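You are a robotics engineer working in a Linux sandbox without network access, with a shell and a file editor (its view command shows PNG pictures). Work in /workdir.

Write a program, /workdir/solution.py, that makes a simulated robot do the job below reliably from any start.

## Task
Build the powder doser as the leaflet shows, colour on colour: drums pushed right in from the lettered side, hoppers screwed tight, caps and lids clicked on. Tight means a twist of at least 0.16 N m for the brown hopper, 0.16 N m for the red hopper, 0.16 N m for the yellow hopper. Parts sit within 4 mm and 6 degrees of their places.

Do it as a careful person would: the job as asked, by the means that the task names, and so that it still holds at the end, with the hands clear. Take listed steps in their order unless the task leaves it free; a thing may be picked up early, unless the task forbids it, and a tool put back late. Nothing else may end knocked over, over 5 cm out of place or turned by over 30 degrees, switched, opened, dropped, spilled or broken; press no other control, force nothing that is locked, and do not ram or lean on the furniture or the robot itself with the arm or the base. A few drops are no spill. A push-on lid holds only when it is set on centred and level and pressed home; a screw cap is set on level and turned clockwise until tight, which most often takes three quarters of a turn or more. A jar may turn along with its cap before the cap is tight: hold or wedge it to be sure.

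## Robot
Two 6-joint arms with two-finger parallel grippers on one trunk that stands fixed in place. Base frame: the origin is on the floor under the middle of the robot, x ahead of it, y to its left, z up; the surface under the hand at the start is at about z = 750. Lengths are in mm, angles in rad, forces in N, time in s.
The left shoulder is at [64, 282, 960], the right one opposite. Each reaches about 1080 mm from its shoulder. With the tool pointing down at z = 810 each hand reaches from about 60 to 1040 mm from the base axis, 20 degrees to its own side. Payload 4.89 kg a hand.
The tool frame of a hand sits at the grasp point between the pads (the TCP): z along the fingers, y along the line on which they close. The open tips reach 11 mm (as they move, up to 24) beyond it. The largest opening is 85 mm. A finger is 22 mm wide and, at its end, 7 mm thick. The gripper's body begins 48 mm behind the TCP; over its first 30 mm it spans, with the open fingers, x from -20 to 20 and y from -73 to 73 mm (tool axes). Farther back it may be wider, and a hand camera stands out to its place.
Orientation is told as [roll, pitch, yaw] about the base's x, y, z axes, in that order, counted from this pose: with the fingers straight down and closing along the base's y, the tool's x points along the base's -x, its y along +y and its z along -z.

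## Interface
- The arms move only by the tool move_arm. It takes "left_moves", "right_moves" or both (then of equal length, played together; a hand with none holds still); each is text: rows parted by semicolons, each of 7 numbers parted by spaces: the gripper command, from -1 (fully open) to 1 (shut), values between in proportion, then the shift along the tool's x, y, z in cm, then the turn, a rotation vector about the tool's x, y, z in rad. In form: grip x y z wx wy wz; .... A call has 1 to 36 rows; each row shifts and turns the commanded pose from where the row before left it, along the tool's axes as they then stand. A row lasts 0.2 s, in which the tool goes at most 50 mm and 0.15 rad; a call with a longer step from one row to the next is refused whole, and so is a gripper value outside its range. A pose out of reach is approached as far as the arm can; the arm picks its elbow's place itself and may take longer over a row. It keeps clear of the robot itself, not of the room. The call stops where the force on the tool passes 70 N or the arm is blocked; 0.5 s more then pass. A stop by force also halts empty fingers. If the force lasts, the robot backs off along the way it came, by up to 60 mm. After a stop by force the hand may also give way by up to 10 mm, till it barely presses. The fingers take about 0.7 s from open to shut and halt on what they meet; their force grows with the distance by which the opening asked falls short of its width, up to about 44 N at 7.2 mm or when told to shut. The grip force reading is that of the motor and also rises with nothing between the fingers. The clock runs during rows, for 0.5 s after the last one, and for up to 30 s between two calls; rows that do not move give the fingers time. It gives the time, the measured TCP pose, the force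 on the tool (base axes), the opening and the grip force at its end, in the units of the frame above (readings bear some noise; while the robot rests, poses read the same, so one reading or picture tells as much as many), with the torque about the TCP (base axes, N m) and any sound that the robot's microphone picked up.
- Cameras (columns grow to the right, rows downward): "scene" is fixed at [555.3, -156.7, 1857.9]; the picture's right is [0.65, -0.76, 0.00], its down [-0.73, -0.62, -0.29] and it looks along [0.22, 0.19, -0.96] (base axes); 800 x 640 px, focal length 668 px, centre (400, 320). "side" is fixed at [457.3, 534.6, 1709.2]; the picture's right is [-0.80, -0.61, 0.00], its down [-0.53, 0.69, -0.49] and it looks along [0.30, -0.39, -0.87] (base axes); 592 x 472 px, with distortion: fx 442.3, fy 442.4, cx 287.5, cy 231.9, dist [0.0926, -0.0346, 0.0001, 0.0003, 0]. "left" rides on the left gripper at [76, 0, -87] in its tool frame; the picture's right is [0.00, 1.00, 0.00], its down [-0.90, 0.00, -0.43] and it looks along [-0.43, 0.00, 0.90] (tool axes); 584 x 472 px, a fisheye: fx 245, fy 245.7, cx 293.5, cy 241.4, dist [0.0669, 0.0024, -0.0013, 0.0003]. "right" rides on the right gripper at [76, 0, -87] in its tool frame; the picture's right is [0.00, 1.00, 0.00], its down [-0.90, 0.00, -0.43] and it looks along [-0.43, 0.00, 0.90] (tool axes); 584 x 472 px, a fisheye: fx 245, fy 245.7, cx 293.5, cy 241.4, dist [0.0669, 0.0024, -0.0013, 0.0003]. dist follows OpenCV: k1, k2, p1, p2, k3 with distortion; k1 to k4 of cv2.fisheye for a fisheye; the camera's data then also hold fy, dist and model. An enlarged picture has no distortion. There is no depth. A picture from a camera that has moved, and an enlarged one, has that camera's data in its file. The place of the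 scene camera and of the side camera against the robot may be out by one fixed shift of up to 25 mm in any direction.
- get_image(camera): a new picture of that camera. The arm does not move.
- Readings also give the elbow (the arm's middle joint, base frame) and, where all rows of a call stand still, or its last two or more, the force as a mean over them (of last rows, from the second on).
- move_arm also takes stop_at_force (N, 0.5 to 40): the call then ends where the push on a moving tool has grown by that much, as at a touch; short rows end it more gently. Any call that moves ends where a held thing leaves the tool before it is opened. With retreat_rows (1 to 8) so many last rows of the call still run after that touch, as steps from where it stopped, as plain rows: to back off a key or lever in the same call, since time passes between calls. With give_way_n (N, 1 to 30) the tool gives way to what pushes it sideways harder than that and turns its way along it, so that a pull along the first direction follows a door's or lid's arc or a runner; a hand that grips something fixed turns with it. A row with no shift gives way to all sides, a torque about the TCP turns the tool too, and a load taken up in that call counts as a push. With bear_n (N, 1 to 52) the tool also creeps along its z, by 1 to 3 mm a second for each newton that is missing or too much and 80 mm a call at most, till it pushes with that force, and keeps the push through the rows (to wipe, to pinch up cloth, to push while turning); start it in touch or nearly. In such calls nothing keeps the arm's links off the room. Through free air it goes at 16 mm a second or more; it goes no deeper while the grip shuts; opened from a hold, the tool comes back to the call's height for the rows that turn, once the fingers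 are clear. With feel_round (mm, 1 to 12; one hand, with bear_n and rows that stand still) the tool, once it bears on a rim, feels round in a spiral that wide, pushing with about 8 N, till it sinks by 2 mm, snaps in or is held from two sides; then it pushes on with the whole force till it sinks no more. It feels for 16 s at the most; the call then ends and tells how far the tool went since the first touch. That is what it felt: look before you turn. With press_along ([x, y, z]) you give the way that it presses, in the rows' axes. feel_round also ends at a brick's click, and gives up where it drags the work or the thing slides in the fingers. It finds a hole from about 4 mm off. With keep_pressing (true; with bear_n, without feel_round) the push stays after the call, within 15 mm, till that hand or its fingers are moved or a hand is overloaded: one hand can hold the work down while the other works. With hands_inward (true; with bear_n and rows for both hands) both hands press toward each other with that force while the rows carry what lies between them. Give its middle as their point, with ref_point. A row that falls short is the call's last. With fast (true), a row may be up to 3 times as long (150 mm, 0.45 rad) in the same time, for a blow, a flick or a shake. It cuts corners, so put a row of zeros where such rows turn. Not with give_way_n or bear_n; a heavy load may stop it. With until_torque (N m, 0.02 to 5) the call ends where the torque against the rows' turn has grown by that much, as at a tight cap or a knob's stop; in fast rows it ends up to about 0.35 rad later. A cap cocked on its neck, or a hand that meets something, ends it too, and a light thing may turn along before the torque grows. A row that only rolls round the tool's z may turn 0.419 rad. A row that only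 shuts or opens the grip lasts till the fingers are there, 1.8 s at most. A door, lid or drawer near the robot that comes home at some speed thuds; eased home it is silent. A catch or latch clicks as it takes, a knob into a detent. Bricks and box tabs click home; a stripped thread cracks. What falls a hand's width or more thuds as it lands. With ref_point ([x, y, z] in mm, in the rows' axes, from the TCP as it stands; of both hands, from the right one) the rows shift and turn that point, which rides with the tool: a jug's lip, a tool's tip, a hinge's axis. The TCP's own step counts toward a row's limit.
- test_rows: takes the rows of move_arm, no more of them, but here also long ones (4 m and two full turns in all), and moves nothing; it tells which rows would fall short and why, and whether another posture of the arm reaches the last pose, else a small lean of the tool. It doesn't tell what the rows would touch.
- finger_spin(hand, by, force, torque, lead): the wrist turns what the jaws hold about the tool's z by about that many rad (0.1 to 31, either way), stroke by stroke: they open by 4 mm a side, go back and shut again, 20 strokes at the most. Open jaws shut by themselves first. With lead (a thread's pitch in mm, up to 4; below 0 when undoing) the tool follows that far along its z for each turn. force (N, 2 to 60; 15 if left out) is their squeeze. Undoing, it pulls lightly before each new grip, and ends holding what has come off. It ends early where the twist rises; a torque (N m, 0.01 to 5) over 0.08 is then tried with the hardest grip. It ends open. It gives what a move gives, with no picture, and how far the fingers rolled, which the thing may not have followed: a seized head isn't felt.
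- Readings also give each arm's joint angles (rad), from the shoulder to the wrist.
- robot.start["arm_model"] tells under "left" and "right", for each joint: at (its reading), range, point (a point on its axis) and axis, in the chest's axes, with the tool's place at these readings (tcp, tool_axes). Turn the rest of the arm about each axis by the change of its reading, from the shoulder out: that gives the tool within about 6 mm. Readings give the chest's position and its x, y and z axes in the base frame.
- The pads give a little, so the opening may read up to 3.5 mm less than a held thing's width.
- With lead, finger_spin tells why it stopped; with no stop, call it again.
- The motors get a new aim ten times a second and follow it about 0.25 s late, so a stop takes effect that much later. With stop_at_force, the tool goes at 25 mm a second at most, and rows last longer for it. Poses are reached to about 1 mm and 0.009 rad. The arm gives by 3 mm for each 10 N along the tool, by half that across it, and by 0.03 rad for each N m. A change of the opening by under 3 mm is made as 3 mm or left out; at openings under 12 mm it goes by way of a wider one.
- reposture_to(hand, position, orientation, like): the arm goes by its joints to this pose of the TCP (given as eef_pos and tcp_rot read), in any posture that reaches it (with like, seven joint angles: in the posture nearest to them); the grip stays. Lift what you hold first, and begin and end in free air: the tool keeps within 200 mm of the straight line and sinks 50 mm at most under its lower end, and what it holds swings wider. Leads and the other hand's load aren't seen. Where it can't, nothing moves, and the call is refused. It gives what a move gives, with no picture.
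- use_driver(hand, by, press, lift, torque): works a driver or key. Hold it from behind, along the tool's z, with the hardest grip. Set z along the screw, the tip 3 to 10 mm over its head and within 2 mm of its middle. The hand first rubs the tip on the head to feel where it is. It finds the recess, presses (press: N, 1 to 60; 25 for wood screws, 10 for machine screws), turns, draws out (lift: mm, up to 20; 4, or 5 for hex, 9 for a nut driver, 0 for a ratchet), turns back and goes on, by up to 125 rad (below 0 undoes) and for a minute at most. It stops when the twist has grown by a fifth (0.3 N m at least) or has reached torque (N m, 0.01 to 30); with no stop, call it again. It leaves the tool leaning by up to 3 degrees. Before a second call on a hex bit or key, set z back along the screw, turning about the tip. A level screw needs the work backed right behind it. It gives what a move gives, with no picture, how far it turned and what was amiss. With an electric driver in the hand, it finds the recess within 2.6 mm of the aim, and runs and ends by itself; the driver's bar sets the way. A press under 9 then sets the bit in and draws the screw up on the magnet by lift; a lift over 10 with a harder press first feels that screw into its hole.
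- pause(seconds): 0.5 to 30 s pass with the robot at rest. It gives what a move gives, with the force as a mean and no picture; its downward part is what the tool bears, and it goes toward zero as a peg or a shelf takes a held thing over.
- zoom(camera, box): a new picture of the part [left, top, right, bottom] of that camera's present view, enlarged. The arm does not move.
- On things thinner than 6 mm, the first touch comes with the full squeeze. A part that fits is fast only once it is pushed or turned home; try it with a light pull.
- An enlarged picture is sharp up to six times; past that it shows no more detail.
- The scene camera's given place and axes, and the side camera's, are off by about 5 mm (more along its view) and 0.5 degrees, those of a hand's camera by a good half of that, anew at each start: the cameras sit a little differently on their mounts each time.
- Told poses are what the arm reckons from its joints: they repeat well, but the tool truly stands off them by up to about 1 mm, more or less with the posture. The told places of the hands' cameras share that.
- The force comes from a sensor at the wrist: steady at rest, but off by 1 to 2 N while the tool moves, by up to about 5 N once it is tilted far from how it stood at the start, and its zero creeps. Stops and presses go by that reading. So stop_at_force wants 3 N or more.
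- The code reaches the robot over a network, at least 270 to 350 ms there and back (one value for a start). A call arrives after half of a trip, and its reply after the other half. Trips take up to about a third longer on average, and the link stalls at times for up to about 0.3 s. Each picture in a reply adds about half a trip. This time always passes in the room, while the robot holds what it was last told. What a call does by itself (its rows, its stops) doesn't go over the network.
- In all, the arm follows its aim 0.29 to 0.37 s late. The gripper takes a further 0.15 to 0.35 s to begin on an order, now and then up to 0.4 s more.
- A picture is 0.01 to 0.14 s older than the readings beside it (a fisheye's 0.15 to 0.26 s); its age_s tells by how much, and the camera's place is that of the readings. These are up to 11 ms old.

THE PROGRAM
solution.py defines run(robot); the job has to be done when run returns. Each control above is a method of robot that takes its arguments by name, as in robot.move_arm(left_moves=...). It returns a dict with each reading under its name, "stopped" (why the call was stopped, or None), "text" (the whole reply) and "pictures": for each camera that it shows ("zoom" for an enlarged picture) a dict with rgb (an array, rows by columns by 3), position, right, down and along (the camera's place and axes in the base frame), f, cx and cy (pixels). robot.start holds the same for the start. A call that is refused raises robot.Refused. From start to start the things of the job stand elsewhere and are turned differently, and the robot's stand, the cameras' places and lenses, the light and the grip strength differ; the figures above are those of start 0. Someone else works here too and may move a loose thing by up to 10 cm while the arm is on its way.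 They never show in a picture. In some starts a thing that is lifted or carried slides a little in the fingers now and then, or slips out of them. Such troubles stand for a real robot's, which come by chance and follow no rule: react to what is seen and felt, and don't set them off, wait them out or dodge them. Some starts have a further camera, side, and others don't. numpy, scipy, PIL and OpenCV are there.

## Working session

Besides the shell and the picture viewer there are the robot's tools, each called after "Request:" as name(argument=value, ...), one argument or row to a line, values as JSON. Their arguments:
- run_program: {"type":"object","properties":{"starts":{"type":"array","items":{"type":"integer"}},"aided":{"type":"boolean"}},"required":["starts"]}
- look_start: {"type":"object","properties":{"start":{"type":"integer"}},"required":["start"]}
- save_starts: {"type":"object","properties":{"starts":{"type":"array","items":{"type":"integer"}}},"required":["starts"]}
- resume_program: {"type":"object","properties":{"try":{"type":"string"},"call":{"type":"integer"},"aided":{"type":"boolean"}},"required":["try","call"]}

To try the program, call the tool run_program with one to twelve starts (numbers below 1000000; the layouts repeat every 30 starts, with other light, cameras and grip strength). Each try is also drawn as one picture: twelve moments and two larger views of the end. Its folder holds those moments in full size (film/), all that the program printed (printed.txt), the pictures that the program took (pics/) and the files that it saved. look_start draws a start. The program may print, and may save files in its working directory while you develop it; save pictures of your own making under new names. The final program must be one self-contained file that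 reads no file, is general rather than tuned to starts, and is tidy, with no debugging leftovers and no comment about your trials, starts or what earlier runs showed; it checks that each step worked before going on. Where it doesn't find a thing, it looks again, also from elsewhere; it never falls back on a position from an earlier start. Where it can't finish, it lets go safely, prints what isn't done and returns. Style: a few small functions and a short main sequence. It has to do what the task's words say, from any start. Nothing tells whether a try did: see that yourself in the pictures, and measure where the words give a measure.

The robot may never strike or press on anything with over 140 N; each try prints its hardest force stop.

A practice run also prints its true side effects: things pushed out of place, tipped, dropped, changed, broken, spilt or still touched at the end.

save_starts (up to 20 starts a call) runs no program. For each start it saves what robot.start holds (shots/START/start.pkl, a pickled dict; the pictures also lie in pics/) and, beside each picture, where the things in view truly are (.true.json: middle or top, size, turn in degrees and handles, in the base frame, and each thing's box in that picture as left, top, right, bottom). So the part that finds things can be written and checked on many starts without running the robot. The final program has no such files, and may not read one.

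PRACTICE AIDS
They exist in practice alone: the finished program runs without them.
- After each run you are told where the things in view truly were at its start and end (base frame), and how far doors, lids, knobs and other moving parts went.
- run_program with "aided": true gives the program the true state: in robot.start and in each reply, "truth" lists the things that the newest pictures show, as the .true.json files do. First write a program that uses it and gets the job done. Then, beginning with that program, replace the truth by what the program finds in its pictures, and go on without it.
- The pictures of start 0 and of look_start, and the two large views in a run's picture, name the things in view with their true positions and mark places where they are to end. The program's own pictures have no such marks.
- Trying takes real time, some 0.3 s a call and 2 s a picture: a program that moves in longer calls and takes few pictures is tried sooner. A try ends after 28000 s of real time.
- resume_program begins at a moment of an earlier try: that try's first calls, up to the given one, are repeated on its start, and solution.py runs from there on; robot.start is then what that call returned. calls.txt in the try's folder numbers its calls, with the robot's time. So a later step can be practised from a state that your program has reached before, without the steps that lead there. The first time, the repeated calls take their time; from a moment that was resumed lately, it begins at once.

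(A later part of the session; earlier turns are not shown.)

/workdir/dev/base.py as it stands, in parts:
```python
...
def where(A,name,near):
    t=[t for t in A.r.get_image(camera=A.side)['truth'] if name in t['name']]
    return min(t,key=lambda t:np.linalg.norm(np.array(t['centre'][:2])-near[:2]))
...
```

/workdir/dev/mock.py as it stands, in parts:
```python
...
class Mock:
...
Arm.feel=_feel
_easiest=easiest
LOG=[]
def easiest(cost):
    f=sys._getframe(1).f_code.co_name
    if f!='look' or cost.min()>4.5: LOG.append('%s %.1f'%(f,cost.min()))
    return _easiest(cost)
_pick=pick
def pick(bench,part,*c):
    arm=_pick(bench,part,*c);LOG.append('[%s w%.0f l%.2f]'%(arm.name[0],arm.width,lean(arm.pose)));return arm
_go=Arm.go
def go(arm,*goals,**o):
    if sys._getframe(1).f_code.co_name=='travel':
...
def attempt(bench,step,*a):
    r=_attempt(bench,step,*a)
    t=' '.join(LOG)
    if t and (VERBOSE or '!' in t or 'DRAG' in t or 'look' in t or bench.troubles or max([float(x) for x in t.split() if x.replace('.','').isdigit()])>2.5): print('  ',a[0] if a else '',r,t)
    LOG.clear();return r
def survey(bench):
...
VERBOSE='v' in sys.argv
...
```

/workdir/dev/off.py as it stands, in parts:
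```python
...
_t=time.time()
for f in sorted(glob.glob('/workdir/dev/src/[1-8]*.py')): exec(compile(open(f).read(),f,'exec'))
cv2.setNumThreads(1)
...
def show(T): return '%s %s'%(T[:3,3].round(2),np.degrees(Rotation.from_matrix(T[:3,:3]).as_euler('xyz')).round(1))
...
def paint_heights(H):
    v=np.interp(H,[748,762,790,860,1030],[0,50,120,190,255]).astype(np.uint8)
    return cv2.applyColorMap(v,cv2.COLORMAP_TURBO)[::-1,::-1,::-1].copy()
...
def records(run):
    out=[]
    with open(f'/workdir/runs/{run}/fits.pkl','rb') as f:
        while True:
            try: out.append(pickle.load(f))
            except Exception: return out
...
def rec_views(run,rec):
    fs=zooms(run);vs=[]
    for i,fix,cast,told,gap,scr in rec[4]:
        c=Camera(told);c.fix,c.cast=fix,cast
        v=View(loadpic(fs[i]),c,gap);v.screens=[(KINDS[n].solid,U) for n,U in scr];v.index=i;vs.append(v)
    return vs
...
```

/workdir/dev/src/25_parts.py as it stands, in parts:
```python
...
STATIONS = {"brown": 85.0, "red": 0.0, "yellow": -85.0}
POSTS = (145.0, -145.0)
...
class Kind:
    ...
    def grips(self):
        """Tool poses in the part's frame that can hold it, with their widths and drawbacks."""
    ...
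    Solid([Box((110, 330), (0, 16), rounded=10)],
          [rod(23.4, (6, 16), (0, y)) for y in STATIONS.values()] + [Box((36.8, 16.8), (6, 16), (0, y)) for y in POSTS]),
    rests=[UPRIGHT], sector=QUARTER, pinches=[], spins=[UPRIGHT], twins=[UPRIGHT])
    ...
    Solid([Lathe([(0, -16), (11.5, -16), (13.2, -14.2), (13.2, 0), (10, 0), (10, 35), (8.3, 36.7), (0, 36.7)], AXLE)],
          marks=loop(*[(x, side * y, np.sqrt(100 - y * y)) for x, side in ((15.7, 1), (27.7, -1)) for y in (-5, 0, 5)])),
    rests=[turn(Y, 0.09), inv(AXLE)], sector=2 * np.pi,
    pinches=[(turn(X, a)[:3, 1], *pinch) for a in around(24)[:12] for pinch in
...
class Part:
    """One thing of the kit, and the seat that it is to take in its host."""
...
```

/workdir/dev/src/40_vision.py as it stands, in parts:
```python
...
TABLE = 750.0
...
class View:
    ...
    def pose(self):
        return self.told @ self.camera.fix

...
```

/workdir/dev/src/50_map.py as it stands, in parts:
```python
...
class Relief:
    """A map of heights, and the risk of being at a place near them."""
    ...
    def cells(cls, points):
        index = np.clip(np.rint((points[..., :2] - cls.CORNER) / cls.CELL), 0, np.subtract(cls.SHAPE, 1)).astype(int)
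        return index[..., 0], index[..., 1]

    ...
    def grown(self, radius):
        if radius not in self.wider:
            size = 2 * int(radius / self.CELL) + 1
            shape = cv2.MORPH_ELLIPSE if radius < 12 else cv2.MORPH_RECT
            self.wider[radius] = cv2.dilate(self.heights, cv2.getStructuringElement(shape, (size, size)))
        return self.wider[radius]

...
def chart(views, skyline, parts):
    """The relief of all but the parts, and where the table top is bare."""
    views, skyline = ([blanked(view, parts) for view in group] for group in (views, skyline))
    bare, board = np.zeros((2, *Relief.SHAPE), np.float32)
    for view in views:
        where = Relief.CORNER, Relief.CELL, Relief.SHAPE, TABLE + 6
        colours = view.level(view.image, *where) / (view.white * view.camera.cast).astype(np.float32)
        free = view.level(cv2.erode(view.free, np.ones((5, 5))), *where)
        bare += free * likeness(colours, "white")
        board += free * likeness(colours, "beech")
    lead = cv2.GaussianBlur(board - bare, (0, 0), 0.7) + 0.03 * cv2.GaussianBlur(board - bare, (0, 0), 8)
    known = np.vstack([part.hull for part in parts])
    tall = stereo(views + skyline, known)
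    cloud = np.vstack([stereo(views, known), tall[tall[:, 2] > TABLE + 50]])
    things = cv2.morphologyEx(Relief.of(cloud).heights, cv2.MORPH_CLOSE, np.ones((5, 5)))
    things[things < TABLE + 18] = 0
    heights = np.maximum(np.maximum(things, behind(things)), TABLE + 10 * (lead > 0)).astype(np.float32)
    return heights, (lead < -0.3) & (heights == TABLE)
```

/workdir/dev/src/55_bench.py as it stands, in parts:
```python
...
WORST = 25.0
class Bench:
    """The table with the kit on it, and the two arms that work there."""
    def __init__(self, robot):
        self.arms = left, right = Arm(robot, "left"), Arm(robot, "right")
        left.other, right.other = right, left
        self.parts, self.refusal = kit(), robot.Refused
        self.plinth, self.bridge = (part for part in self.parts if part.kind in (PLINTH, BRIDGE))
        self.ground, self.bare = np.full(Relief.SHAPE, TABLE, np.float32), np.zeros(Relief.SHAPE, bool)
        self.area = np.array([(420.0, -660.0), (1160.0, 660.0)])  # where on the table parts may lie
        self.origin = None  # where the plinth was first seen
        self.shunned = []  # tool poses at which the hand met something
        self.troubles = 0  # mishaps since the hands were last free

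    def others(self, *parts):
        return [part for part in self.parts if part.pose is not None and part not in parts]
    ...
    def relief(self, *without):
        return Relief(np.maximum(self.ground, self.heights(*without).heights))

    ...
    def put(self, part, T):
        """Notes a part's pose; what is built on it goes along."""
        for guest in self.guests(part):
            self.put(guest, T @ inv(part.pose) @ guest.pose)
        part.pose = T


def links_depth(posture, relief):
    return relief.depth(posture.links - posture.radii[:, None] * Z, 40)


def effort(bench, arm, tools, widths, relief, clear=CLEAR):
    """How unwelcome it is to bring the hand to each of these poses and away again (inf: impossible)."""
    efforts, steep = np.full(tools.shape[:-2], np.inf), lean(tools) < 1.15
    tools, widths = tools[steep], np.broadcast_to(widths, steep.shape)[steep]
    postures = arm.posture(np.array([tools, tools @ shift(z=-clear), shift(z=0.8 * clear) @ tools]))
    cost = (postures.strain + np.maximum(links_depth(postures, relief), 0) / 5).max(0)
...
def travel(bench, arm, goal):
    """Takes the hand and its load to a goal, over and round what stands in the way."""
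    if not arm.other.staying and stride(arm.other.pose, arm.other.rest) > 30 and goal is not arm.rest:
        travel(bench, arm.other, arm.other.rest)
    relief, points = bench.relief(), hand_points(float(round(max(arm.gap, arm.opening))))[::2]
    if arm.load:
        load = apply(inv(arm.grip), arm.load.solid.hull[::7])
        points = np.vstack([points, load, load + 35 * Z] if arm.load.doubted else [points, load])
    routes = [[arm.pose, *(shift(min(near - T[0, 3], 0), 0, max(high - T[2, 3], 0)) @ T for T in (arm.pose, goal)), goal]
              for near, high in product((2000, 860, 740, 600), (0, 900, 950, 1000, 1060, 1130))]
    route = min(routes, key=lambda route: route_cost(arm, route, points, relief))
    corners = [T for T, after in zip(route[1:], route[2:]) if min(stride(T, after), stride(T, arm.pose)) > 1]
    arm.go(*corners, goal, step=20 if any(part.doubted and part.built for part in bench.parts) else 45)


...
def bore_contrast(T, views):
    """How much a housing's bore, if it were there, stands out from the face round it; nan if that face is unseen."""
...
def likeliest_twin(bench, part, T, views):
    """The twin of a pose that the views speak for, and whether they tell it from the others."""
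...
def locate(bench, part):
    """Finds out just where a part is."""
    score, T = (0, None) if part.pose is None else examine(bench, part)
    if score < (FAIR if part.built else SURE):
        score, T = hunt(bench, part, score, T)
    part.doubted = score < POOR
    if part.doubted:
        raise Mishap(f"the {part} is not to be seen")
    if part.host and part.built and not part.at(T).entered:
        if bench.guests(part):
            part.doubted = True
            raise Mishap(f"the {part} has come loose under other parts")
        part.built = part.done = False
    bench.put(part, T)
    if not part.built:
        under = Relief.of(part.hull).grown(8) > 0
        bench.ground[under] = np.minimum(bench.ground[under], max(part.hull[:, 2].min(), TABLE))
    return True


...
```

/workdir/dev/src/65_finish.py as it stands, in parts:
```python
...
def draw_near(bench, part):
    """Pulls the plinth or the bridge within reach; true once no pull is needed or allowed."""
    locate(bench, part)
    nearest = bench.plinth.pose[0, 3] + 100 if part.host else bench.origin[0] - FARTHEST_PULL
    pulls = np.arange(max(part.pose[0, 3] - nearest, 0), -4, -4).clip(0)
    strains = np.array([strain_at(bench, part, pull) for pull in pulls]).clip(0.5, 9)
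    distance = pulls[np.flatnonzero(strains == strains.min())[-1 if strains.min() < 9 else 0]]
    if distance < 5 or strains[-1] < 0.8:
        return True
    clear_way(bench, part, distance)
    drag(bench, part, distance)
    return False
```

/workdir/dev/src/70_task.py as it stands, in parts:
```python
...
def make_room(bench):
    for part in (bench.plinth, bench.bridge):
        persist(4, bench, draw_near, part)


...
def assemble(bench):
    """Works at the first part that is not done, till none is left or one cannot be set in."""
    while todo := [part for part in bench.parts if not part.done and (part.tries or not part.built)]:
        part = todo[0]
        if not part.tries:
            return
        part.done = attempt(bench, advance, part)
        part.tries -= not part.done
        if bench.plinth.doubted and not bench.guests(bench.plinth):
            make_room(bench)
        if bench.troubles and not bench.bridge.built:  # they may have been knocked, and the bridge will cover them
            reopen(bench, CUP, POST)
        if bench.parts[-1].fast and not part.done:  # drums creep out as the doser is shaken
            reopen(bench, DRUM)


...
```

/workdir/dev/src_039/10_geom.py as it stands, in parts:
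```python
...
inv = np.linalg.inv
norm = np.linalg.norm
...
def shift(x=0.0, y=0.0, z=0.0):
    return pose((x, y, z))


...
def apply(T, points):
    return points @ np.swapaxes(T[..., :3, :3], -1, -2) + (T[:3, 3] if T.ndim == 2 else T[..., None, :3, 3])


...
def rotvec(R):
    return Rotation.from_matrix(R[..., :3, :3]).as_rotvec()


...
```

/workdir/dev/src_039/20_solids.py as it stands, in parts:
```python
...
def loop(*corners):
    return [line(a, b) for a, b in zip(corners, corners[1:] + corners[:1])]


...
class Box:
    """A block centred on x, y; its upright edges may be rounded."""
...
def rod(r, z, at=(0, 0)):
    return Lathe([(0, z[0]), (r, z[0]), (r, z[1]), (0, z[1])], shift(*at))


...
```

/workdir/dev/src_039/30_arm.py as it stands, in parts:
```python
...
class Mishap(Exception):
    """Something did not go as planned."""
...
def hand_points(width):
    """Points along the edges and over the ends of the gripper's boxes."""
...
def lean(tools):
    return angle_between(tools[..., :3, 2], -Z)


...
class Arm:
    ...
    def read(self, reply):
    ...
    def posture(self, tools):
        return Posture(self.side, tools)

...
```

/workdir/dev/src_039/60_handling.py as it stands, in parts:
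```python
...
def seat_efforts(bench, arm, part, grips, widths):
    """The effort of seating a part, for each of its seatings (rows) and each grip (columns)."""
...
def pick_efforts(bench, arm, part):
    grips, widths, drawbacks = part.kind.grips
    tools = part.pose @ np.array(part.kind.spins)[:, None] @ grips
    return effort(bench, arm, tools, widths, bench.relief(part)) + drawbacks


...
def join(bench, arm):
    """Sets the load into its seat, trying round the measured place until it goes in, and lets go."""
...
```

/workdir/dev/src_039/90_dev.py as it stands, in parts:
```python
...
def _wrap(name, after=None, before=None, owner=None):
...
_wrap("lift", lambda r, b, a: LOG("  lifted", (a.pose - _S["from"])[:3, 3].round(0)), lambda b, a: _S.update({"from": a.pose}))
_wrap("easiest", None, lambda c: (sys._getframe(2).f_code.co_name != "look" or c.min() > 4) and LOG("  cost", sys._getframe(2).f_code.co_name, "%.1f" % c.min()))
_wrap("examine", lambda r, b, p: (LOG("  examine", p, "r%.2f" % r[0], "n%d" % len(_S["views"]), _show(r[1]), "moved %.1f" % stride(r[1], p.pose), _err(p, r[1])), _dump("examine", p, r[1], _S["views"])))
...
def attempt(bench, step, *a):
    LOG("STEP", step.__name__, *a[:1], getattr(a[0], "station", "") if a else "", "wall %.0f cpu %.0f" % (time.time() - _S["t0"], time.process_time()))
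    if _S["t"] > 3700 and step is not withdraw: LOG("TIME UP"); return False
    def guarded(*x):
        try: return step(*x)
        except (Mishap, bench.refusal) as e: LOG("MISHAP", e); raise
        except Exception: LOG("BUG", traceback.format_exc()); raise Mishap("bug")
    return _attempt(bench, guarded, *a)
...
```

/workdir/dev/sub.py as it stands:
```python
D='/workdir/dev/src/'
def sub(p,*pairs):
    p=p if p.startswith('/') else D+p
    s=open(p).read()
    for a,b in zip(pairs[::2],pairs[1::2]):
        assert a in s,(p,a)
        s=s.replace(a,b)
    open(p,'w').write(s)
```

```bash
cd /workdir; export OMP_NUM_THREADS=1; cat /tmp/b.py; cat > /tmp/v2.py <<'E'
exec(open('/workdir/dev/off.py').read())
for s in [0,2,4,8,11,12,18,19]:
    H,b=pickle.load(open(f'/workdir/dev/found/chart{s}.pkl','rb'))
    m=(H>TABLE+17).astype(np.uint8)
    n,lab=cv2.connectedComponents(cv2.dilate(m,np.ones((7,7))))
    out=[]
    for k in range(1,n):
        c=(lab==k)&(m>0)
        if c.sum()<250:
            p=np.argwhere(c).mean(0)*2+Relief.CORNER
            out.append('%d@(%d,%d)h%d[%dx%d]'%(c.sum(),*p,H[c].max(),*(np.ptp(np.argwhere(c),axis=0)+1)))
    print(s,' '.join(out))
E
python /tmp/v2.py
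```

```text
exec(open('/workdir/dev/off.py').read())
ims=[]
for s in map(int,sys.argv[1:]):
    arms,sv,cal=ready(s);parts=found_parts(s);t=time.time();H,bare=chart(sv,parts);print(time.time()-t)
    pickle.dump((H,bare),open(f'/workdir/dev/found/chart{s}.pkl','wb'))
    im=paint_heights(H);im[bare[::-1,::-1]]=90
    P=Relief.of(np.vstack([p.hull for p in parts])).heights[::-1,::-1]>0;im[P]=255;ims.append(im[40:480,60:800])
sheet(ims,2,'/tmp/m%s.png'%sys.argv[1])
0 1@(728,442)h770[1x1] 15@(787,180)h810[2x12] 39@(807,658)h775[20x6] 109@(920,-87)h805[9x18] 86@(935,669)h780[24x16] 16@(996,305)h780[6x4] 2@(1005,-526)h770[2x3] 14@(1019,-491)h770[3x12] 37@(1032,-566)h770[13x18] 64@(1051,645)h840[9x11] 5@(1050,-437)h770[3x4] 59@(1181,-433)h770[16x12]
2 14@(879,129)h800[11x2] 5@(916,-382)h770[10x3] 6@(949,-479)h775[5x3] 176@(1028,-650)h770[20x39] 5@(1025,-586)h770[4x10] 192@(1102,-637)h790[21x24] 1@(1144,-668)h785[1x1]
4 64@(807,660)h775[21x7] 1@(886,-150)h770[1x1] 67@(898,75)h795[7x16] 3@(936,280)h770[3x2] 2@(988,418)h770[7x7] 3@(989,378)h775[2x2]
8 3@(760,560)h770[3x1] 5@(793,685)h805[3x3] 1@(876,352)h770[1x1] 17@(878,408)h770[4x7] 52@(880,452)h770[5x30] 1@(888,-142)h770[1x1] 147@(898,-240)h775[7x61]
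11 31@(600,-593)h795[7x6] 1@(692,-262)h770[1x1] 6@(705,707)h770[6x2] 7@(715,522)h775[6x4] 3@(852,680)h770[3x1] 1@(884,550)h770[1x1] 4@(898,491)h770[2x4] 4@(903,-100)h775[3x2] 1@(900,454)h770[1x1] 1@(902,536)h770[1x1] 4@(908,-273)h770[1x4] 3@(964,-409)h770[2x2] 1@(968,-528)h770[1x1]
12 1@(690,-354)h770[1x1] 4@(696,399)h770[6x2] 63@(756,659)h775[23x10] 2@(787,480)h775[2x1] 1@(828,-148)h770[1x1] 1@(884,-376)h770[1x1] 3@(888,282)h775[3x1] 7@(947,-313)h770[2x6]
18 210@(709,-204)h785[24x20] 25@(744,704)h775[9x5] 13@(750,-327)h775[8x4] 4@(849,20)h1010[2x3] 63@(892,693)h780[12x19] 2@(970,-251)h770[1x2]
19 240@(757,276)h775[22x23] 7@(753,361)h770[5x3] 104@(813,564)h775[25x12] 11@(811,-488)h775[6x3] 11@(827,296)h770[6x6] 2@(883,-272)h770[2x1] 2@(887,-529)h770[2x2] 75@(902,-149)h795[7x18] 8@(898,396)h775[3x4] 10@(913,-65)h785[4x15] 2@(972,423)h825[1x2] 5@(978,-379)h770[3x3] 1@(978,-280)h770[1x1]
```

```bash
cd /workdir; export OMP_NUM_THREADS=1; cat > /tmp/d4.py <<'E'
import sys
src=open('/workdir/dev/mock.py').read().split("VERBOSE='v'")[0]
exec(src);VERBOSE=False;START=4
b=Bench(Mock(4));survey(b);make_room(b)
print(show(b.plinth.pose),show(b.bridge.pose))
for p in b.parts[1:6]: attempt(b,advance,p)
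locate(b,b.bridge)
print([pick_efforts(b,a,b.bridge).min() for a in b.arms],[seat_efforts(b,a,b.bridge,*BRIDGE.grips[:2]).min() for a in b.arms])
H=b.relief().heights
cv2.imwrite('/tmp/m.png',cv2.resize(paint_heights(H[230:430,300:550]),None,fx=4,fy=4,interpolation=cv2.INTER_NEAREST)[...,::-1])
E
python /tmp/d4.py
```

```text
   plinth False clear_way 0.0 [l w53 l0.02] set_down 0.0 DRAG plinth 34 drag 0.0
   bridge False DRAG bridge 46 drag 0.3
   bridge False DRAG bridge 6 drag 0.3
[808.83  50.03 749.06] [ 0.1 -0.   0.1] [906.83  52.24 749.64] [-0.2 -0.2  0.7]
[np.float64(26.674780750992273), np.float64(30.919726756390197)] [np.float64(0.06116921780049313), np.float64(0.08048051610793938)]
```

View /tmp/m.png

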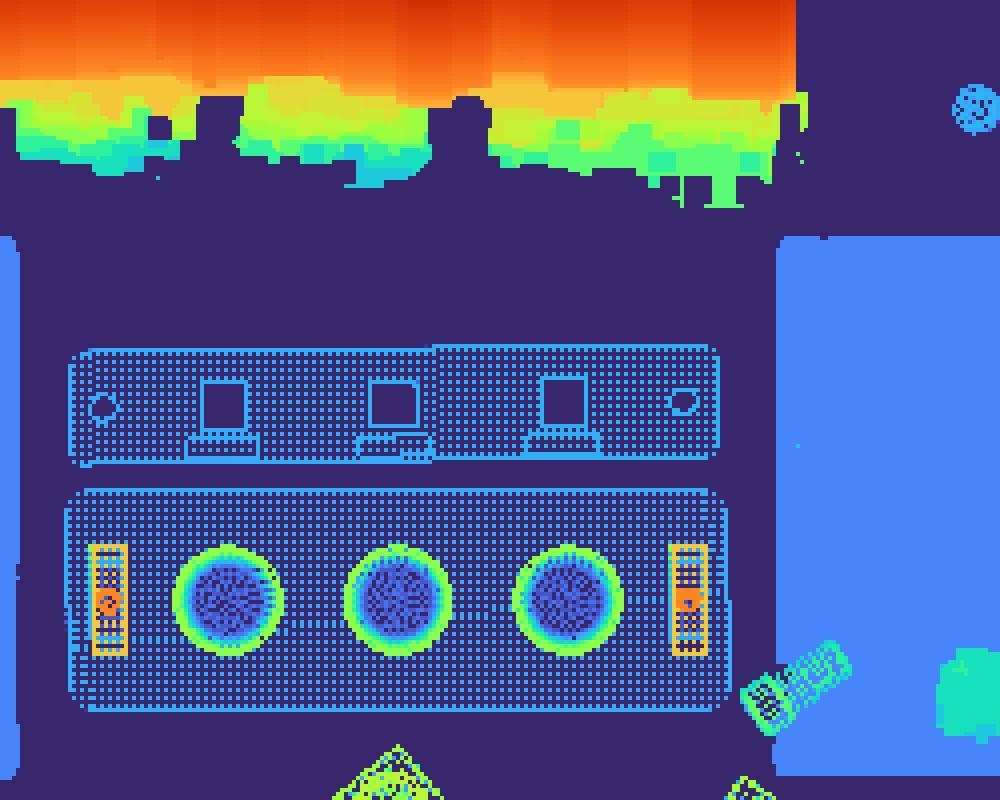

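```bash
cd /workdir; export OMP_NUM_THREADS=1; python - <<'E'
exec(open('/workdir/dev/sub.py').read())
sub('65_finish.py',"bench.plinth.pose[0, 3] + 100 if","bench.plinth.pose[0, 3] + 110 if")
sub('55_bench.py',"""    if not part.built:
        under =""","""    if not (part.built and part.host):
        under =""")
sub('50_map.py',"""    things[things < TABLE + 18] = 0
""","""    things[things < TABLE + 18] = 0
    things[cv2.boxFilter(np.sign(things), -1, (25, 25), normalize=False) < 20] = 0
""")
sub('55_bench.py','''def easiest(cost):
    """The index of the least cost."""
    index = np.unravel_index(np.argmin(cost), cost.shape)
    if cost[index] > WORST:
        raise Mishap("there is no safe way to get at it")
    return index


''','','''        part.pose = T


def links_depth''','''        part.pose = T

    def easiest(self, cost):
        """The index of the least cost.  Where that stays too high, the chart is trusted less and touch more."""
        index = np.unravel_index(np.argmin(cost), cost.shape)
        if cost[index] > WORST * (1 + (self.refusals > 1)):
            self.refusals += 1
            raise Mishap("there is no safe way to get at it")
        return index


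def links_depth''','''        self.troubles = 0  # mishaps since the hands were last free
''','''        self.troubles = 0  # mishaps since the hands were last free
        self.refusals = 0  # times that no safe way was found since a part was last done
''')
import re
for f in ('55_bench.py','60_handling.py','65_finish.py'):
    p='/workdir/dev/src/'+f;s=open(p).read();s=re.sub(r'(?<![\w.])(?<!def )easiest\(','bench.easiest(',s);open(p,'w').write(s)
sub('70_task.py',"""        part.tries -= not part.done
""","""        part.tries -= not part.done
        bench.refusals *= not part.done
""")
sub('90_dev.py','''_wrap("easiest", None, lambda c: (sys._getframe(2).f_code.co_name != "look" or c.min() > 4) and LOG("  cost", sys._getframe(2).f_code.co_name, "%.1f" % c.min()))''','''_wrap("easiest", None, lambda b, c: (sys._getframe(2).f_code.co_name != "look" or c.min() > 4) and LOG("  cost", sys._getframe(2).f_code.co_name, "%.1f" % c.min()), owner=Bench)''')
s=open('dev/mock.py').read()
s=s.replace("_easiest=easiest","_easiest=Bench.easiest").replace("def easiest(cost):","def easiest(b,cost):").replace("    return _easiest(cost)\n","    return _easiest(b,cost)\nBench.easiest=easiest\n")
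open('dev/mock.py','w').write(s)
E
grep -n "easiest" dev/src/*.py | cut -c1-150; awk 'length>120{print FILENAME": "FNR": "length}' dev/src/[1-8]*.py
cat > /tmp/fixchart.py <<'E'
exec(open('/workdir/dev/off.py').read())
for s in [0,2,4,8,11,12,18,19]:
    H,b=pickle.load(open(f'/workdir/dev/found/chart{s}.pkl','rb'))
    t=np.where(H>TABLE+17,H,0).astype(np.float32)
    drop=(cv2.boxFilter(np.sign(t),-1,(25,25),normalize=False)<20)&(t>0);print(s,drop.sum())
    H[drop]=TABLE;pickle.dump((H,b),open(f'/workdir/dev/found/chart{s}.pkl','wb'))
E
python /tmp/fixchart.py; (python dev/mock.py 0 4 18 > /tmp/o1 2>&1 &) ; python dev/mock.py 2 11 19; sleep 3; cat /tmp/o1
```

```text
dev/src/55_bench.py:45:    def easiest(self, cost):
dev/src/55_bench.py:202:    travel(bench, arm, tools[bench.easiest(cost)])
dev/src/60_handling.py:44:    return bench.easiest(picks + np.minimum(seats, detours)[:, None]), onward
dev/src/60_handling.py:141:    """Sets the load down on a free spot: in a given stance or the easiest, or failing that just as it is held."""
dev/src/60_handling.py:150:    tool = places[bench.easiest(cost)] @ arm.grip
dev/src/60_handling.py:217:    spin = kind.seatings[bench.easiest(seat_efforts(bench, arm, part, arm.grip[None], arm.width))[0]]
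dev/src/65_finish.py:9:    tool, snaps = tools[bench.easiest(effort(bench, arm, tools, 0, bench.relief(), 18))], arm.snaps
dev/src/65_finish.py:23:    tool = tools[bench.easiest(effort(bench, arm, tools, 56, bench.relief(part)))]
dev/src/65_finish.py:54:    grip = grips[bench.easiest(effort(bench, arm, housing.pose @ before @ grips, 0, bench.relief(part)))]
dev/src/65_finish.py:81:    side, index = bench.easiest(np.array([effort(bench, arm, part.pose @ above, 0, bench.relief()) for arm in bench.arms]))
dev/src/65_finish.py:98:            choice = bench.easiest(np.array([pick_efforts(bench, arm, other) for arm in bench.arms]))
dev/src/90_dev.py:38:_wrap("easiest", None, lambda b, c: (sys._getframe(2).f_code.co_name != "look" or c.min() > 4) and LOG("  cost", sys._getframe(2)
dev/src/25_parts.py: 77: 121
dev/src/25_parts.py: 118: 121
dev/src/40_vision.py: 368: 121
dev/src/55_bench.py: 94: 121
dev/src/65_finish.py: 81: 123
0 53
2 30
4 9
8 17
11 34
12 15
18 20
19 59
START 2
   plinth False DRAG plinth 26 drag 0.0
   bridge False DRAG bridge 21 drag 0.3
   drum False plan 5.5 [r w20 l0.09] set_down 0.0 plan 2.3 [r w26 l0.09] join 2.3
   drum False plan 3.3 [r w26 l0.10] join 2.3
   red hopper False plan 3.9 [r w56 l0.23] set_down 0.1 plan 1.5 [r w56 l0.52] join 1.1
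   brown hopper False plan 6.0 [l w56 l0.51] set_down 0.0 plan 1.4 [r w56 l0.79] join 0.7
The doser is built.
   {'cup': '0/0 0/0 0/0', 'upright': '0/0 0/0', 'bridge': '75/0', 'cap': '0/0 0/0', 'housing': '0/0 0/0 0/0', 'drum': '75/70 75/70 150/70', 'hopper': '0/0 0/0 0/0', 'lid': '0/0 0/0 0/0'}
  calls 586 rows 4995 pics 230 cpu 30
START 11
   red hopper False plan 4.1 [r w56 l0.36] set_down 0.1 plan 1.3 [l w56 l0.79] join 0.6
   brown hopper False plan 5.8 [l w56 l0.24] set_down 0.0 plan 1.4 [l w56 l0.52] join 1.1
The doser is built.
   {'cup': '0/0 0/0 0/0', 'upright': '0/0 0/0', 'bridge': '75/0', 'cap': '0/0 0/0', 'housing': '0/0 0/0 0/70', 'drum': '75/70 150/70 0/0', 'hopper': '0/0 0/0 0/0', 'lid': '0/0 0/0 0/0'}
  calls 553 rows 4536 pics 220 cpu 28
START 19
   plinth False DRAG plinth 42 drag 0.0
   bridge False DRAG bridge 44 drag 0.3
   bridge False plan 3.2 [r w56 l0.26] join 0.1
   cap False plan 2.7 [l w23 l0.52] join 0.7
   red hopper False plan 3.8 [r w56 l0.26] set_down 0.0 plan 1.3 [l w56 l0.79] join 0.6
   brown hopper False plan 6.1 [l w79 l0.24] set_down 0.1 plan 1.3 [r w56 l0.79] join 0.7
   yellow hopper False plan 3.7 [r w56 l0.01] set_down 0.0 plan 1.4 [r w56 l0.52] join 1.1
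The doser is built.
   {'cup': '0/0 0/0 0/0', 'upright': '0/0 0/0', 'bridge': '-75/0', 'cap': '0/0 0/0', 'housing': '0/0 0/0 0/0', 'drum': '75/70 75/70 150/70', 'hopper': '0/0 0/0 0/0', 'lid': '0/0 0/0 0/0'}
  calls 589 rows 4997 pics 230 cpu 29
START 0
   plinth False clear_way 0.1 [l w44 l0.00] set_down 0.0 DRAG plinth 46 drag 0.0
   bridge False DRAG bridge 63 drag 0.3
   bridge False plan 3.0 [l w56 l0.26] join 0.1
   brown hopper False plan 6.4 [l w79 l0.80] set_down 0.0 plan 1.3 [l w56 l0.79] join 0.6
   yellow hopper False plan 3.7 [r w56 l0.03] set_down 0.0 plan 1.4 [r w56 l0.52] join 1.1
The doser is built.
   {'cup': '0/0 0/0 0/0', 'upright': '0/0 0/0', 'bridge': '-75/0', 'cap': '0/0 0/0', 'housing': '0/0 0/0 0/0', 'drum': '75/70 150/70 75/70', 'hopper': '0/0 0/0 0/0', 'lid': '0/0 0/0 0/0'}
  calls 578 rows 4828 pics 230 cpu 29
START 4
   plinth False clear_way 0.0 [l w53 l0.02] set_down 0.0 DRAG plinth 34 drag 0.0
   bridge False DRAG bridge 36 drag 0.3
   drum False plan 4.9 [r w20 l0.33] set_down 0.1 plan 0.8 [l w26 l0.09] join 0.8
   brown hopper False plan 3.0 [l w56 l0.65] join 0.6
The doser is built.
   {'cup': '0/0 0/0 0/0', 'upright': '0/0 0/0', 'bridge': '-75/0', 'cap': '0/0 0/0', 'housing': '0/0 0/0 0/0', 'drum': '75/70 150/70 0/0', 'hopper': '0/0 0/0 0/0', 'lid': '0/0 0/0 0/0'}
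  calls 565 rows 4693 pics 226 cpu 28
START 18
   bridge False DRAG bridge 6 drag 0.3
   cap False plan 19.3 [l w23 l0.26] join 0.4
   drum False plan 3.8 [r w26 l0.80] join 1.3
   red hopper False plan 4.1 [r w56 l0.27] set_down 0.3 plan 1.2 [l w56 l0.79] join 0.6
   brown hopper False plan 4.6 [l w56 l0.30] set_down 0.1 plan 1.3 [l w56 l0.79] join 0.6
The doser is built.
   {'cup': '0/0 0/0 0/0', 'upright': '0/0 0/0', 'bridge': '75/0', 'cap': '0/0 0/0', 'housing': '0/0 0/70 0/0', 'drum': '-75/70 150/70 0/70', 'hopper': '0/0 0/0 0/0', 'lid': '0/0 0/0 0/0'}
  calls 563 rows 4736 pics 223 cpu 29
```

```bash
cd /workdir; export OMP_NUM_THREADS=1; cat dev/t_bore.py | head -30; cat > /tmp/tw.py <<'E'
exec(open('/workdir/dev/off.py').read())
class B:
    def guests(s,p): return []
for run in ['034_start6','034_start7','034_start15']:
  for r in records(run):
    if r[0]=='examine' and r[1]=='housing':
        v=rec_views(run,r);p=Part(HOUSING,r[2]);p.pose=r[3]
        T,plain=likeliest_twin(B(),p,r[3],v)
        print(run,r[4][-1][0]+1,r[2],len(v),r[3][:3,3].round(),'turned %.0f'%np.degrees(norm(rotvec(inv(r[3])@T))),plain,np.array([bore_contrast(r[3]@t,v) for t in HOUSING.twins]))
E
python /tmp/tw.py
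```

```text
exec(open('/workdir/dev/off.py').read())
G=grid([-21.8],range(-16,17,2),range(3,32,2))
def shades(T,v):
    ang=angle_between(v.eye-apply(T,G.mean(0)),-T[:3,0])
    P=apply(T,G);ok=v.sees(P)
    if ang>1.45 or ok.mean()<.8: return None
    L=np.log(v.colours(P).sum(1)+.05)[ok];y,z=(G[ok,1:]-[0,17]).T
    A=np.c_[y*0+1,y,z,y*y,z*z,y*z];res=L-A@np.linalg.lstsq(A,L,rcond=None)[0]
    ind=np.hypot(y,z)<10.5
    c=np.linalg.lstsq(np.c_[A,ind],L,rcond=None)[0][-1]
    return ang,np.median(np.abs(res)),-c,res.std(),np.median(L[~ind])-np.median(L[ind]),np.median(L[~ind])-np.percentile(L[ind],25)
rows=[]
for d in sorted(glob.glob('/workdir/runs/03[34]_start*')):
    run=os.path.basename(d)
    if run in('033_start14',):continue
    for r in records(run):
        if r[0]=='examine' and r[1]=='housing':
            vs=rec_views(run,r);T=r[3]
            if support(HOUSING.solid,T,vs).mean()<.45 or vs[-1].index>200 and run!='034_start2': continue
            rows.append((run,r[2],vs[-1].index,[[s for s in (shades(T@U,v) for v in vs) if s] for U in HOUSING.twins]))
pickle.dump(rows,open('/tmp/bore.pkl','wb'))
034_start6 124 red 4 [ 691. -429.  773.] turned 90 True [ nan 0.26 0.01 0.  ]
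034_start6 132 red 4 [748.  -8. 850.] turned 90 True [0.01 0.21 0.   0.01]
034_start6 134 brown 2 [692. 235. 774.] turned 0 True [0.18  nan 0.01 0.01]
034_start6 138 brown 2 [715. 214. 906.] turned 180 True [0.01 0.    nan 0.01]
034_start6 145 brown 3 [728. 249. 781.] turned 0 True [0.14  nan 0.   0.  ]
034_start6 151 brown 2 [750.  78. 850.] turned 0 True [0.36 0.03  nan 0.01]
034_start6 153 yellow 2 [ 633. -136.  764.] turned 0 True [0.2   nan 0.01 0.01]
034_start6 157 yellow 2 [ 651. -139.  865.] turned 90 False [ nan  nan 0.   0.09]
034_start6 163 yellow 2 [ 647. -121.  766.] turned 0 False [ nan  nan 0.02 0.  ]
034_start6 169 yellow 2 [746. -92. 850.] turned 0 True [0.19 0.02  nan 0.03]
034_start7 118 red 4 [607. -43. 764.] turned 0 True [0.42 0.   0.01 0.  ]
034_start7 124 red 2 [738. -45. 851.] turned 0 True [0.3 0.  nan 0. ]
034_start7 128 brown 4 [657. 207. 774.] turned 90 True [0.   0.2  0.01 0.01]
034_start7 136 brown 4 [742.  41. 851.] turned 0 True [0.29 0.02 0.03 0.03]
034_start7 142 brown 2 [742.  40. 850.] turned 0 True [0.32 0.    nan 0.07]
034_start7 145 yellow 3 [ 858. -339.  774.] turned 0 True [0.22 0.   0.01  nan]
034_start7 151 yellow 2 [ 733. -130.  851.] turned 0 True [0.25 0.01  nan 0.04]
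034_start15 113 red 2 [ 953. -303.  765.] turned 0 True [0.4  0.    nan 0.01]
034_start15 119 red 2 [745.  49. 851.] turned 0 True [0.25 0.    nan 0.02]
034_start15 123 brown 4 [632. -14. 764.] turned 0 True [0.35 0.   0.   0.  ]
034_start15 129 brown 2 [746. 135. 851.] turned 0 True [0.28 0.01  nan 0.06]
034_start15 132 yellow 3 [ 563. -186.  764.] turned 0 True [0.36 0.01 0.   0.  ]
034_start15 138 yellow 2 [745. -36. 852.] turned 0 True [0.19 0.01  nan 0.03]
```

```bash
cd /workdir; export OMP_NUM_THREADS=1; free -m; cat /sys/fs/cgroup/memory.max 2>/dev/null; df -h /workdir | tail -1; grep -h END runs/034_start*/log.txt; cat > /tmp/d18.py <<'E'
import sys
src=open('/workdir/dev/mock.py').read().split("VERBOSE='v'")[0]
exec(src);VERBOSE=False;START=18
b=Bench(Mock(18));survey(b);make_room(b)
for p in b.parts[1:7]:
    attempt(b,advance,p)
cap=b.parts[7];locate(b,cap);print(cap.middle)
arm=b.arms[0];grips,widths,dr=CAP.grips
c=pick_efforts(b,arm,cap);tools=cap.pose@np.array(CAP.spins)[:,None]@grips
rel=b.relief(cap)
for k in np.argsort(c.ravel())[:6]:
    i=np.unravel_index(k,c.shape);T=tools[i];P=apply(T,hand_points(float(widths[i[1]])));d=rel.grown(2)[Relief.cells(P)]-P[:,2]
    print('%.1f'%c[i],'lean %.2f'%lean(T),show(T),d.max().round(1),P[d.argmax()].round(),hand_points(float(widths[i[1]]))[d.argmax()], arm.posture(T).strain)
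H=b.relief().heights;i,j=Relief.cells(cap.middle)
cv2.imwrite('/tmp/m.png',cv2.resize(paint_heights(H[i-70:i+70,j-90:j+90]),None,fx=4,fy=4,interpolation=cv2.INTER_NEAREST)[...,::-1])
E
python /tmp/d18.py
```

```text
               total        used        free      shared  buff/cache   available
Mem:            3984         357        3457          13         424        3627
Swap:              0           0           0
/dev/vda        252G  7.0G   75G   9% /
  1689 c758 p262 END wall 2127 cpu 171 mem 304
  2327 c953 p279 END wall 3610 cpu 178 mem 304
  2214 c908 p265 END wall 3487 cpu 166 mem 304
  2703 c1098 p311 END wall 4091 cpu 182 mem 304
  2254 c905 p274 END wall 3443 cpu 171 mem 303
  2423 c996 p291 END wall 3691 cpu 182 mem 303
  2727 c1158 p372 END wall 3764 cpu 208 mem 303
  3870 c1672 p657 END wall 5402 cpu 352 mem 303
  2259 c1129 p265 END wall 3952 cpu 179 mem 304
  2190 c907 p269 END wall 3361 cpu 171 mem 303
   bridge False DRAG bridge 6 drag 0.3
[952.29 425.54 758.  ]
18.9 lean 0.26 [946.88 429.5  783.34] [-178.4   14.7  150.2] 2.9 [935. 418. 757.] [ 11.   -15.47  24.71] 0.02085106865254024
18.9 lean 0.26 [946.88 429.5  783.34] [-178.4   14.7  150.2] 2.9 [935. 418. 757.] [ 11.   -15.47  24.71] 0.020851068652540203
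19.3 lean 0.24 [946.86 422.71 783.49] [-179.4   13.5 -150. ] 3.3 [931. 441. 757.] [11.   23.8  24.71] 0.005770368707130156
19.3 lean 0.24 [946.86 422.71 783.49] [-179.4   13.5 -150. ] 3.3 [931. 441. 757.] [11.   23.8  24.71] 0.0057703687071301605
19.4 lean 0.23 [947.93 421.31 783.5 ] [179.8 -13.4  44.8] 3.2 [928. 435. 757.] [-11.   -23.8   24.71] 0.24731423681048081
19.4 lean 0.23 [947.93 421.31 783.5 ] [179.8 -13.4  44.8] 3.2 [928. 435. 757.] [-11.   -23.8   24.71] 0.247314236810481
```

View /tmp/m.png

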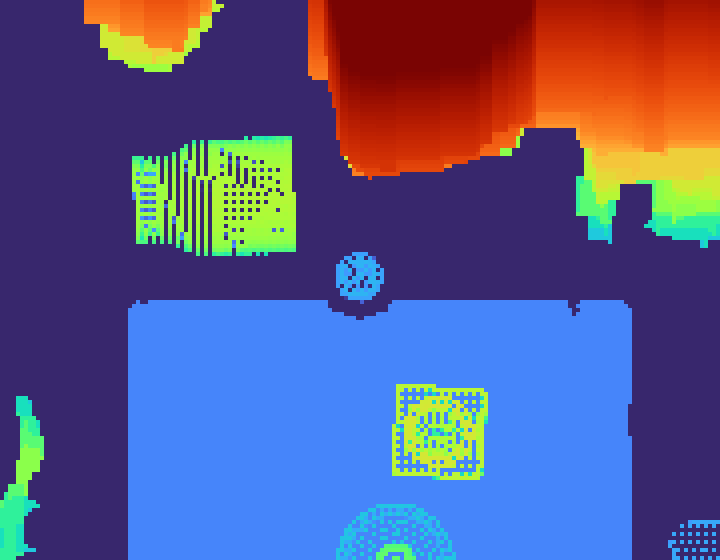

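```bash
cd /workdir; export OMP_NUM_THREADS=1; python - <<'E'
exec(open('/workdir/dev/sub.py').read())
sub('25_parts.py','''          [rod(23.4, (6, 16), (0, y)) for y in STATIONS.values()] + [Box((36.8, 16.8), (6, 16), (0, y)) for y in POSTS]),''','''          [*(rod(23.4, (6, 16), (0, y)) for y in STATIONS.values()),
           *(Box((36.8, 16.8), (6, 16), (0, y)) for y in POSTS)]),''',
'''          marks=loop(*[(x, side * y, np.sqrt(100 - y * y)) for x, side in ((15.7, 1), (27.7, -1)) for y in (-5, 0, 5)])),''','''          marks=loop(*[(x, side * y, np.sqrt(100 - y * y))
                       for x, side in ((15.7, 1), (27.7, -1)) for y in (-5, 0, 5)])),''')
sub('55_bench.py','''    routes = [[arm.pose, *(shift(min(near - T[0, 3], 0), 0, max(high - T[2, 3], 0)) @ T for T in (arm.pose, goal)), goal]
''','''    ends = arm.pose, goal
    routes = [[arm.pose, *(shift(min(near - T[0, 3], 0), 0, max(high - T[2, 3], 0)) @ T for T in ends), goal]
''')
sub('65_finish.py','''    side, index = bench.easiest(np.array([effort(bench, arm, part.pose @ above, 0, bench.relief()) for arm in bench.arms]))''','''    side, index = bench.easiest([effort(bench, arm, part.pose @ above, 0, bench.relief()) for arm in bench.arms])''',
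'bench.easiest(np.array([pick_efforts(bench, arm, other) for arm in bench.arms]))','bench.easiest([pick_efforts(bench, arm, other) for arm in bench.arms])')
sub('55_bench.py','''        index = np.unravel_index(np.argmin(cost), cost.shape)
        if cost[index] > WORST * (1 + (self.refusals > 1)):
            self.refusals += 1
            raise Mishap("there is no safe way to get at it")
        return index''','''        if np.min(cost) > WORST * (1 + (self.refusals > 1)):
            self.refusals += 1
            raise Mishap("there is no safe way to get at it")
        return np.unravel_index(np.argmin(cost), np.shape(cost))''')
sub('90_dev.py','c.min() > 4','np.min(c) > 4','"%.1f" % c.min()','"%.1f" % np.min(c)')
s=open('dev/mock.py').read().replace("cost.min()>4.5","np.min(cost)>4.5").replace("(f,cost.min())","(f,np.min(cost))");open('dev/mock.py','w').write(s)
E
grep -n "leading\|keep, refine" dev/src/40_vision.py; sed -n 366,369p dev/src/40_vision.py; cat dev/build.py; ls dev/src
```

```text
348:def leading(solid, rated, count):
366:    found = leading(solid, rough, 8 * count)
367:    for keep, refine in ((3 * count + 1, partial(rematch, solid, paint)),
374:        found = leading(solid, rated, keep)
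    found = leading(solid, rough, 8 * count)
    for keep, refine in ((3 * count + 1, partial(rematch, solid, paint)),
                         (count + 2, partial(polish, kind, paint, rounds=0)), (count + 2, partial(polish, kind, paint))):
        rated = []
import glob,sys
pat='/workdir/dev/src/[1-8]*.py' if 'final' in sys.argv else '/workdir/dev/src/*.py'
s=''.join(open(f).read().rstrip('\n')+'\n\n\n' for f in sorted(glob.glob(pat))).rstrip('\n')+'\n'
compile(s,'solution.py','exec');open('/workdir/solution.py','w').write(s);print(len(s.splitlines()),'lines')
10_geom.py
20_solids.py
25_parts.py
30_arm.py
40_vision.py
45_stereo.py
50_map.py
55_bench.py
60_handling.py
65_finish.py
70_task.py
90_dev.py
```

```bash
cd /workdir; export OMP_NUM_THREADS=1; python - <<'E'
exec(open('/workdir/dev/sub.py').read())
sub('40_vision.py','''                         (count + 2, partial(polish, kind, paint, rounds=0)), (count + 2, partial(polish, kind, paint))):''','''                         (count + 2, partial(polish, kind, paint, rounds=0)),
                         (count + 2, partial(polish, kind, paint))):''')
E
awk 'length>120{print FILENAME": "FNR": "length}' dev/src/[1-8]*.py; python dev/mock.py 0 | tail -3; python dev/build.py; sed -i 's/_S\["t"\] > 3700/_S["t"] > 380/' solution.py; grep -c "> 380" solution.py
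```

```text
The doser is built.
   {'cup': '0/0 0/0 0/0', 'upright': '0/0 0/0', 'bridge': '-75/0', 'cap': '0/0 0/0', 'housing': '0/0 0/0 0/0', 'drum': '75/70 150/70 75/70', 'hopper': '0/0 0/0 0/0', 'lid': '0/0 0/0 0/0'}
  calls 578 rows 4828 pics 230 cpu 30
2106 lines
1
```

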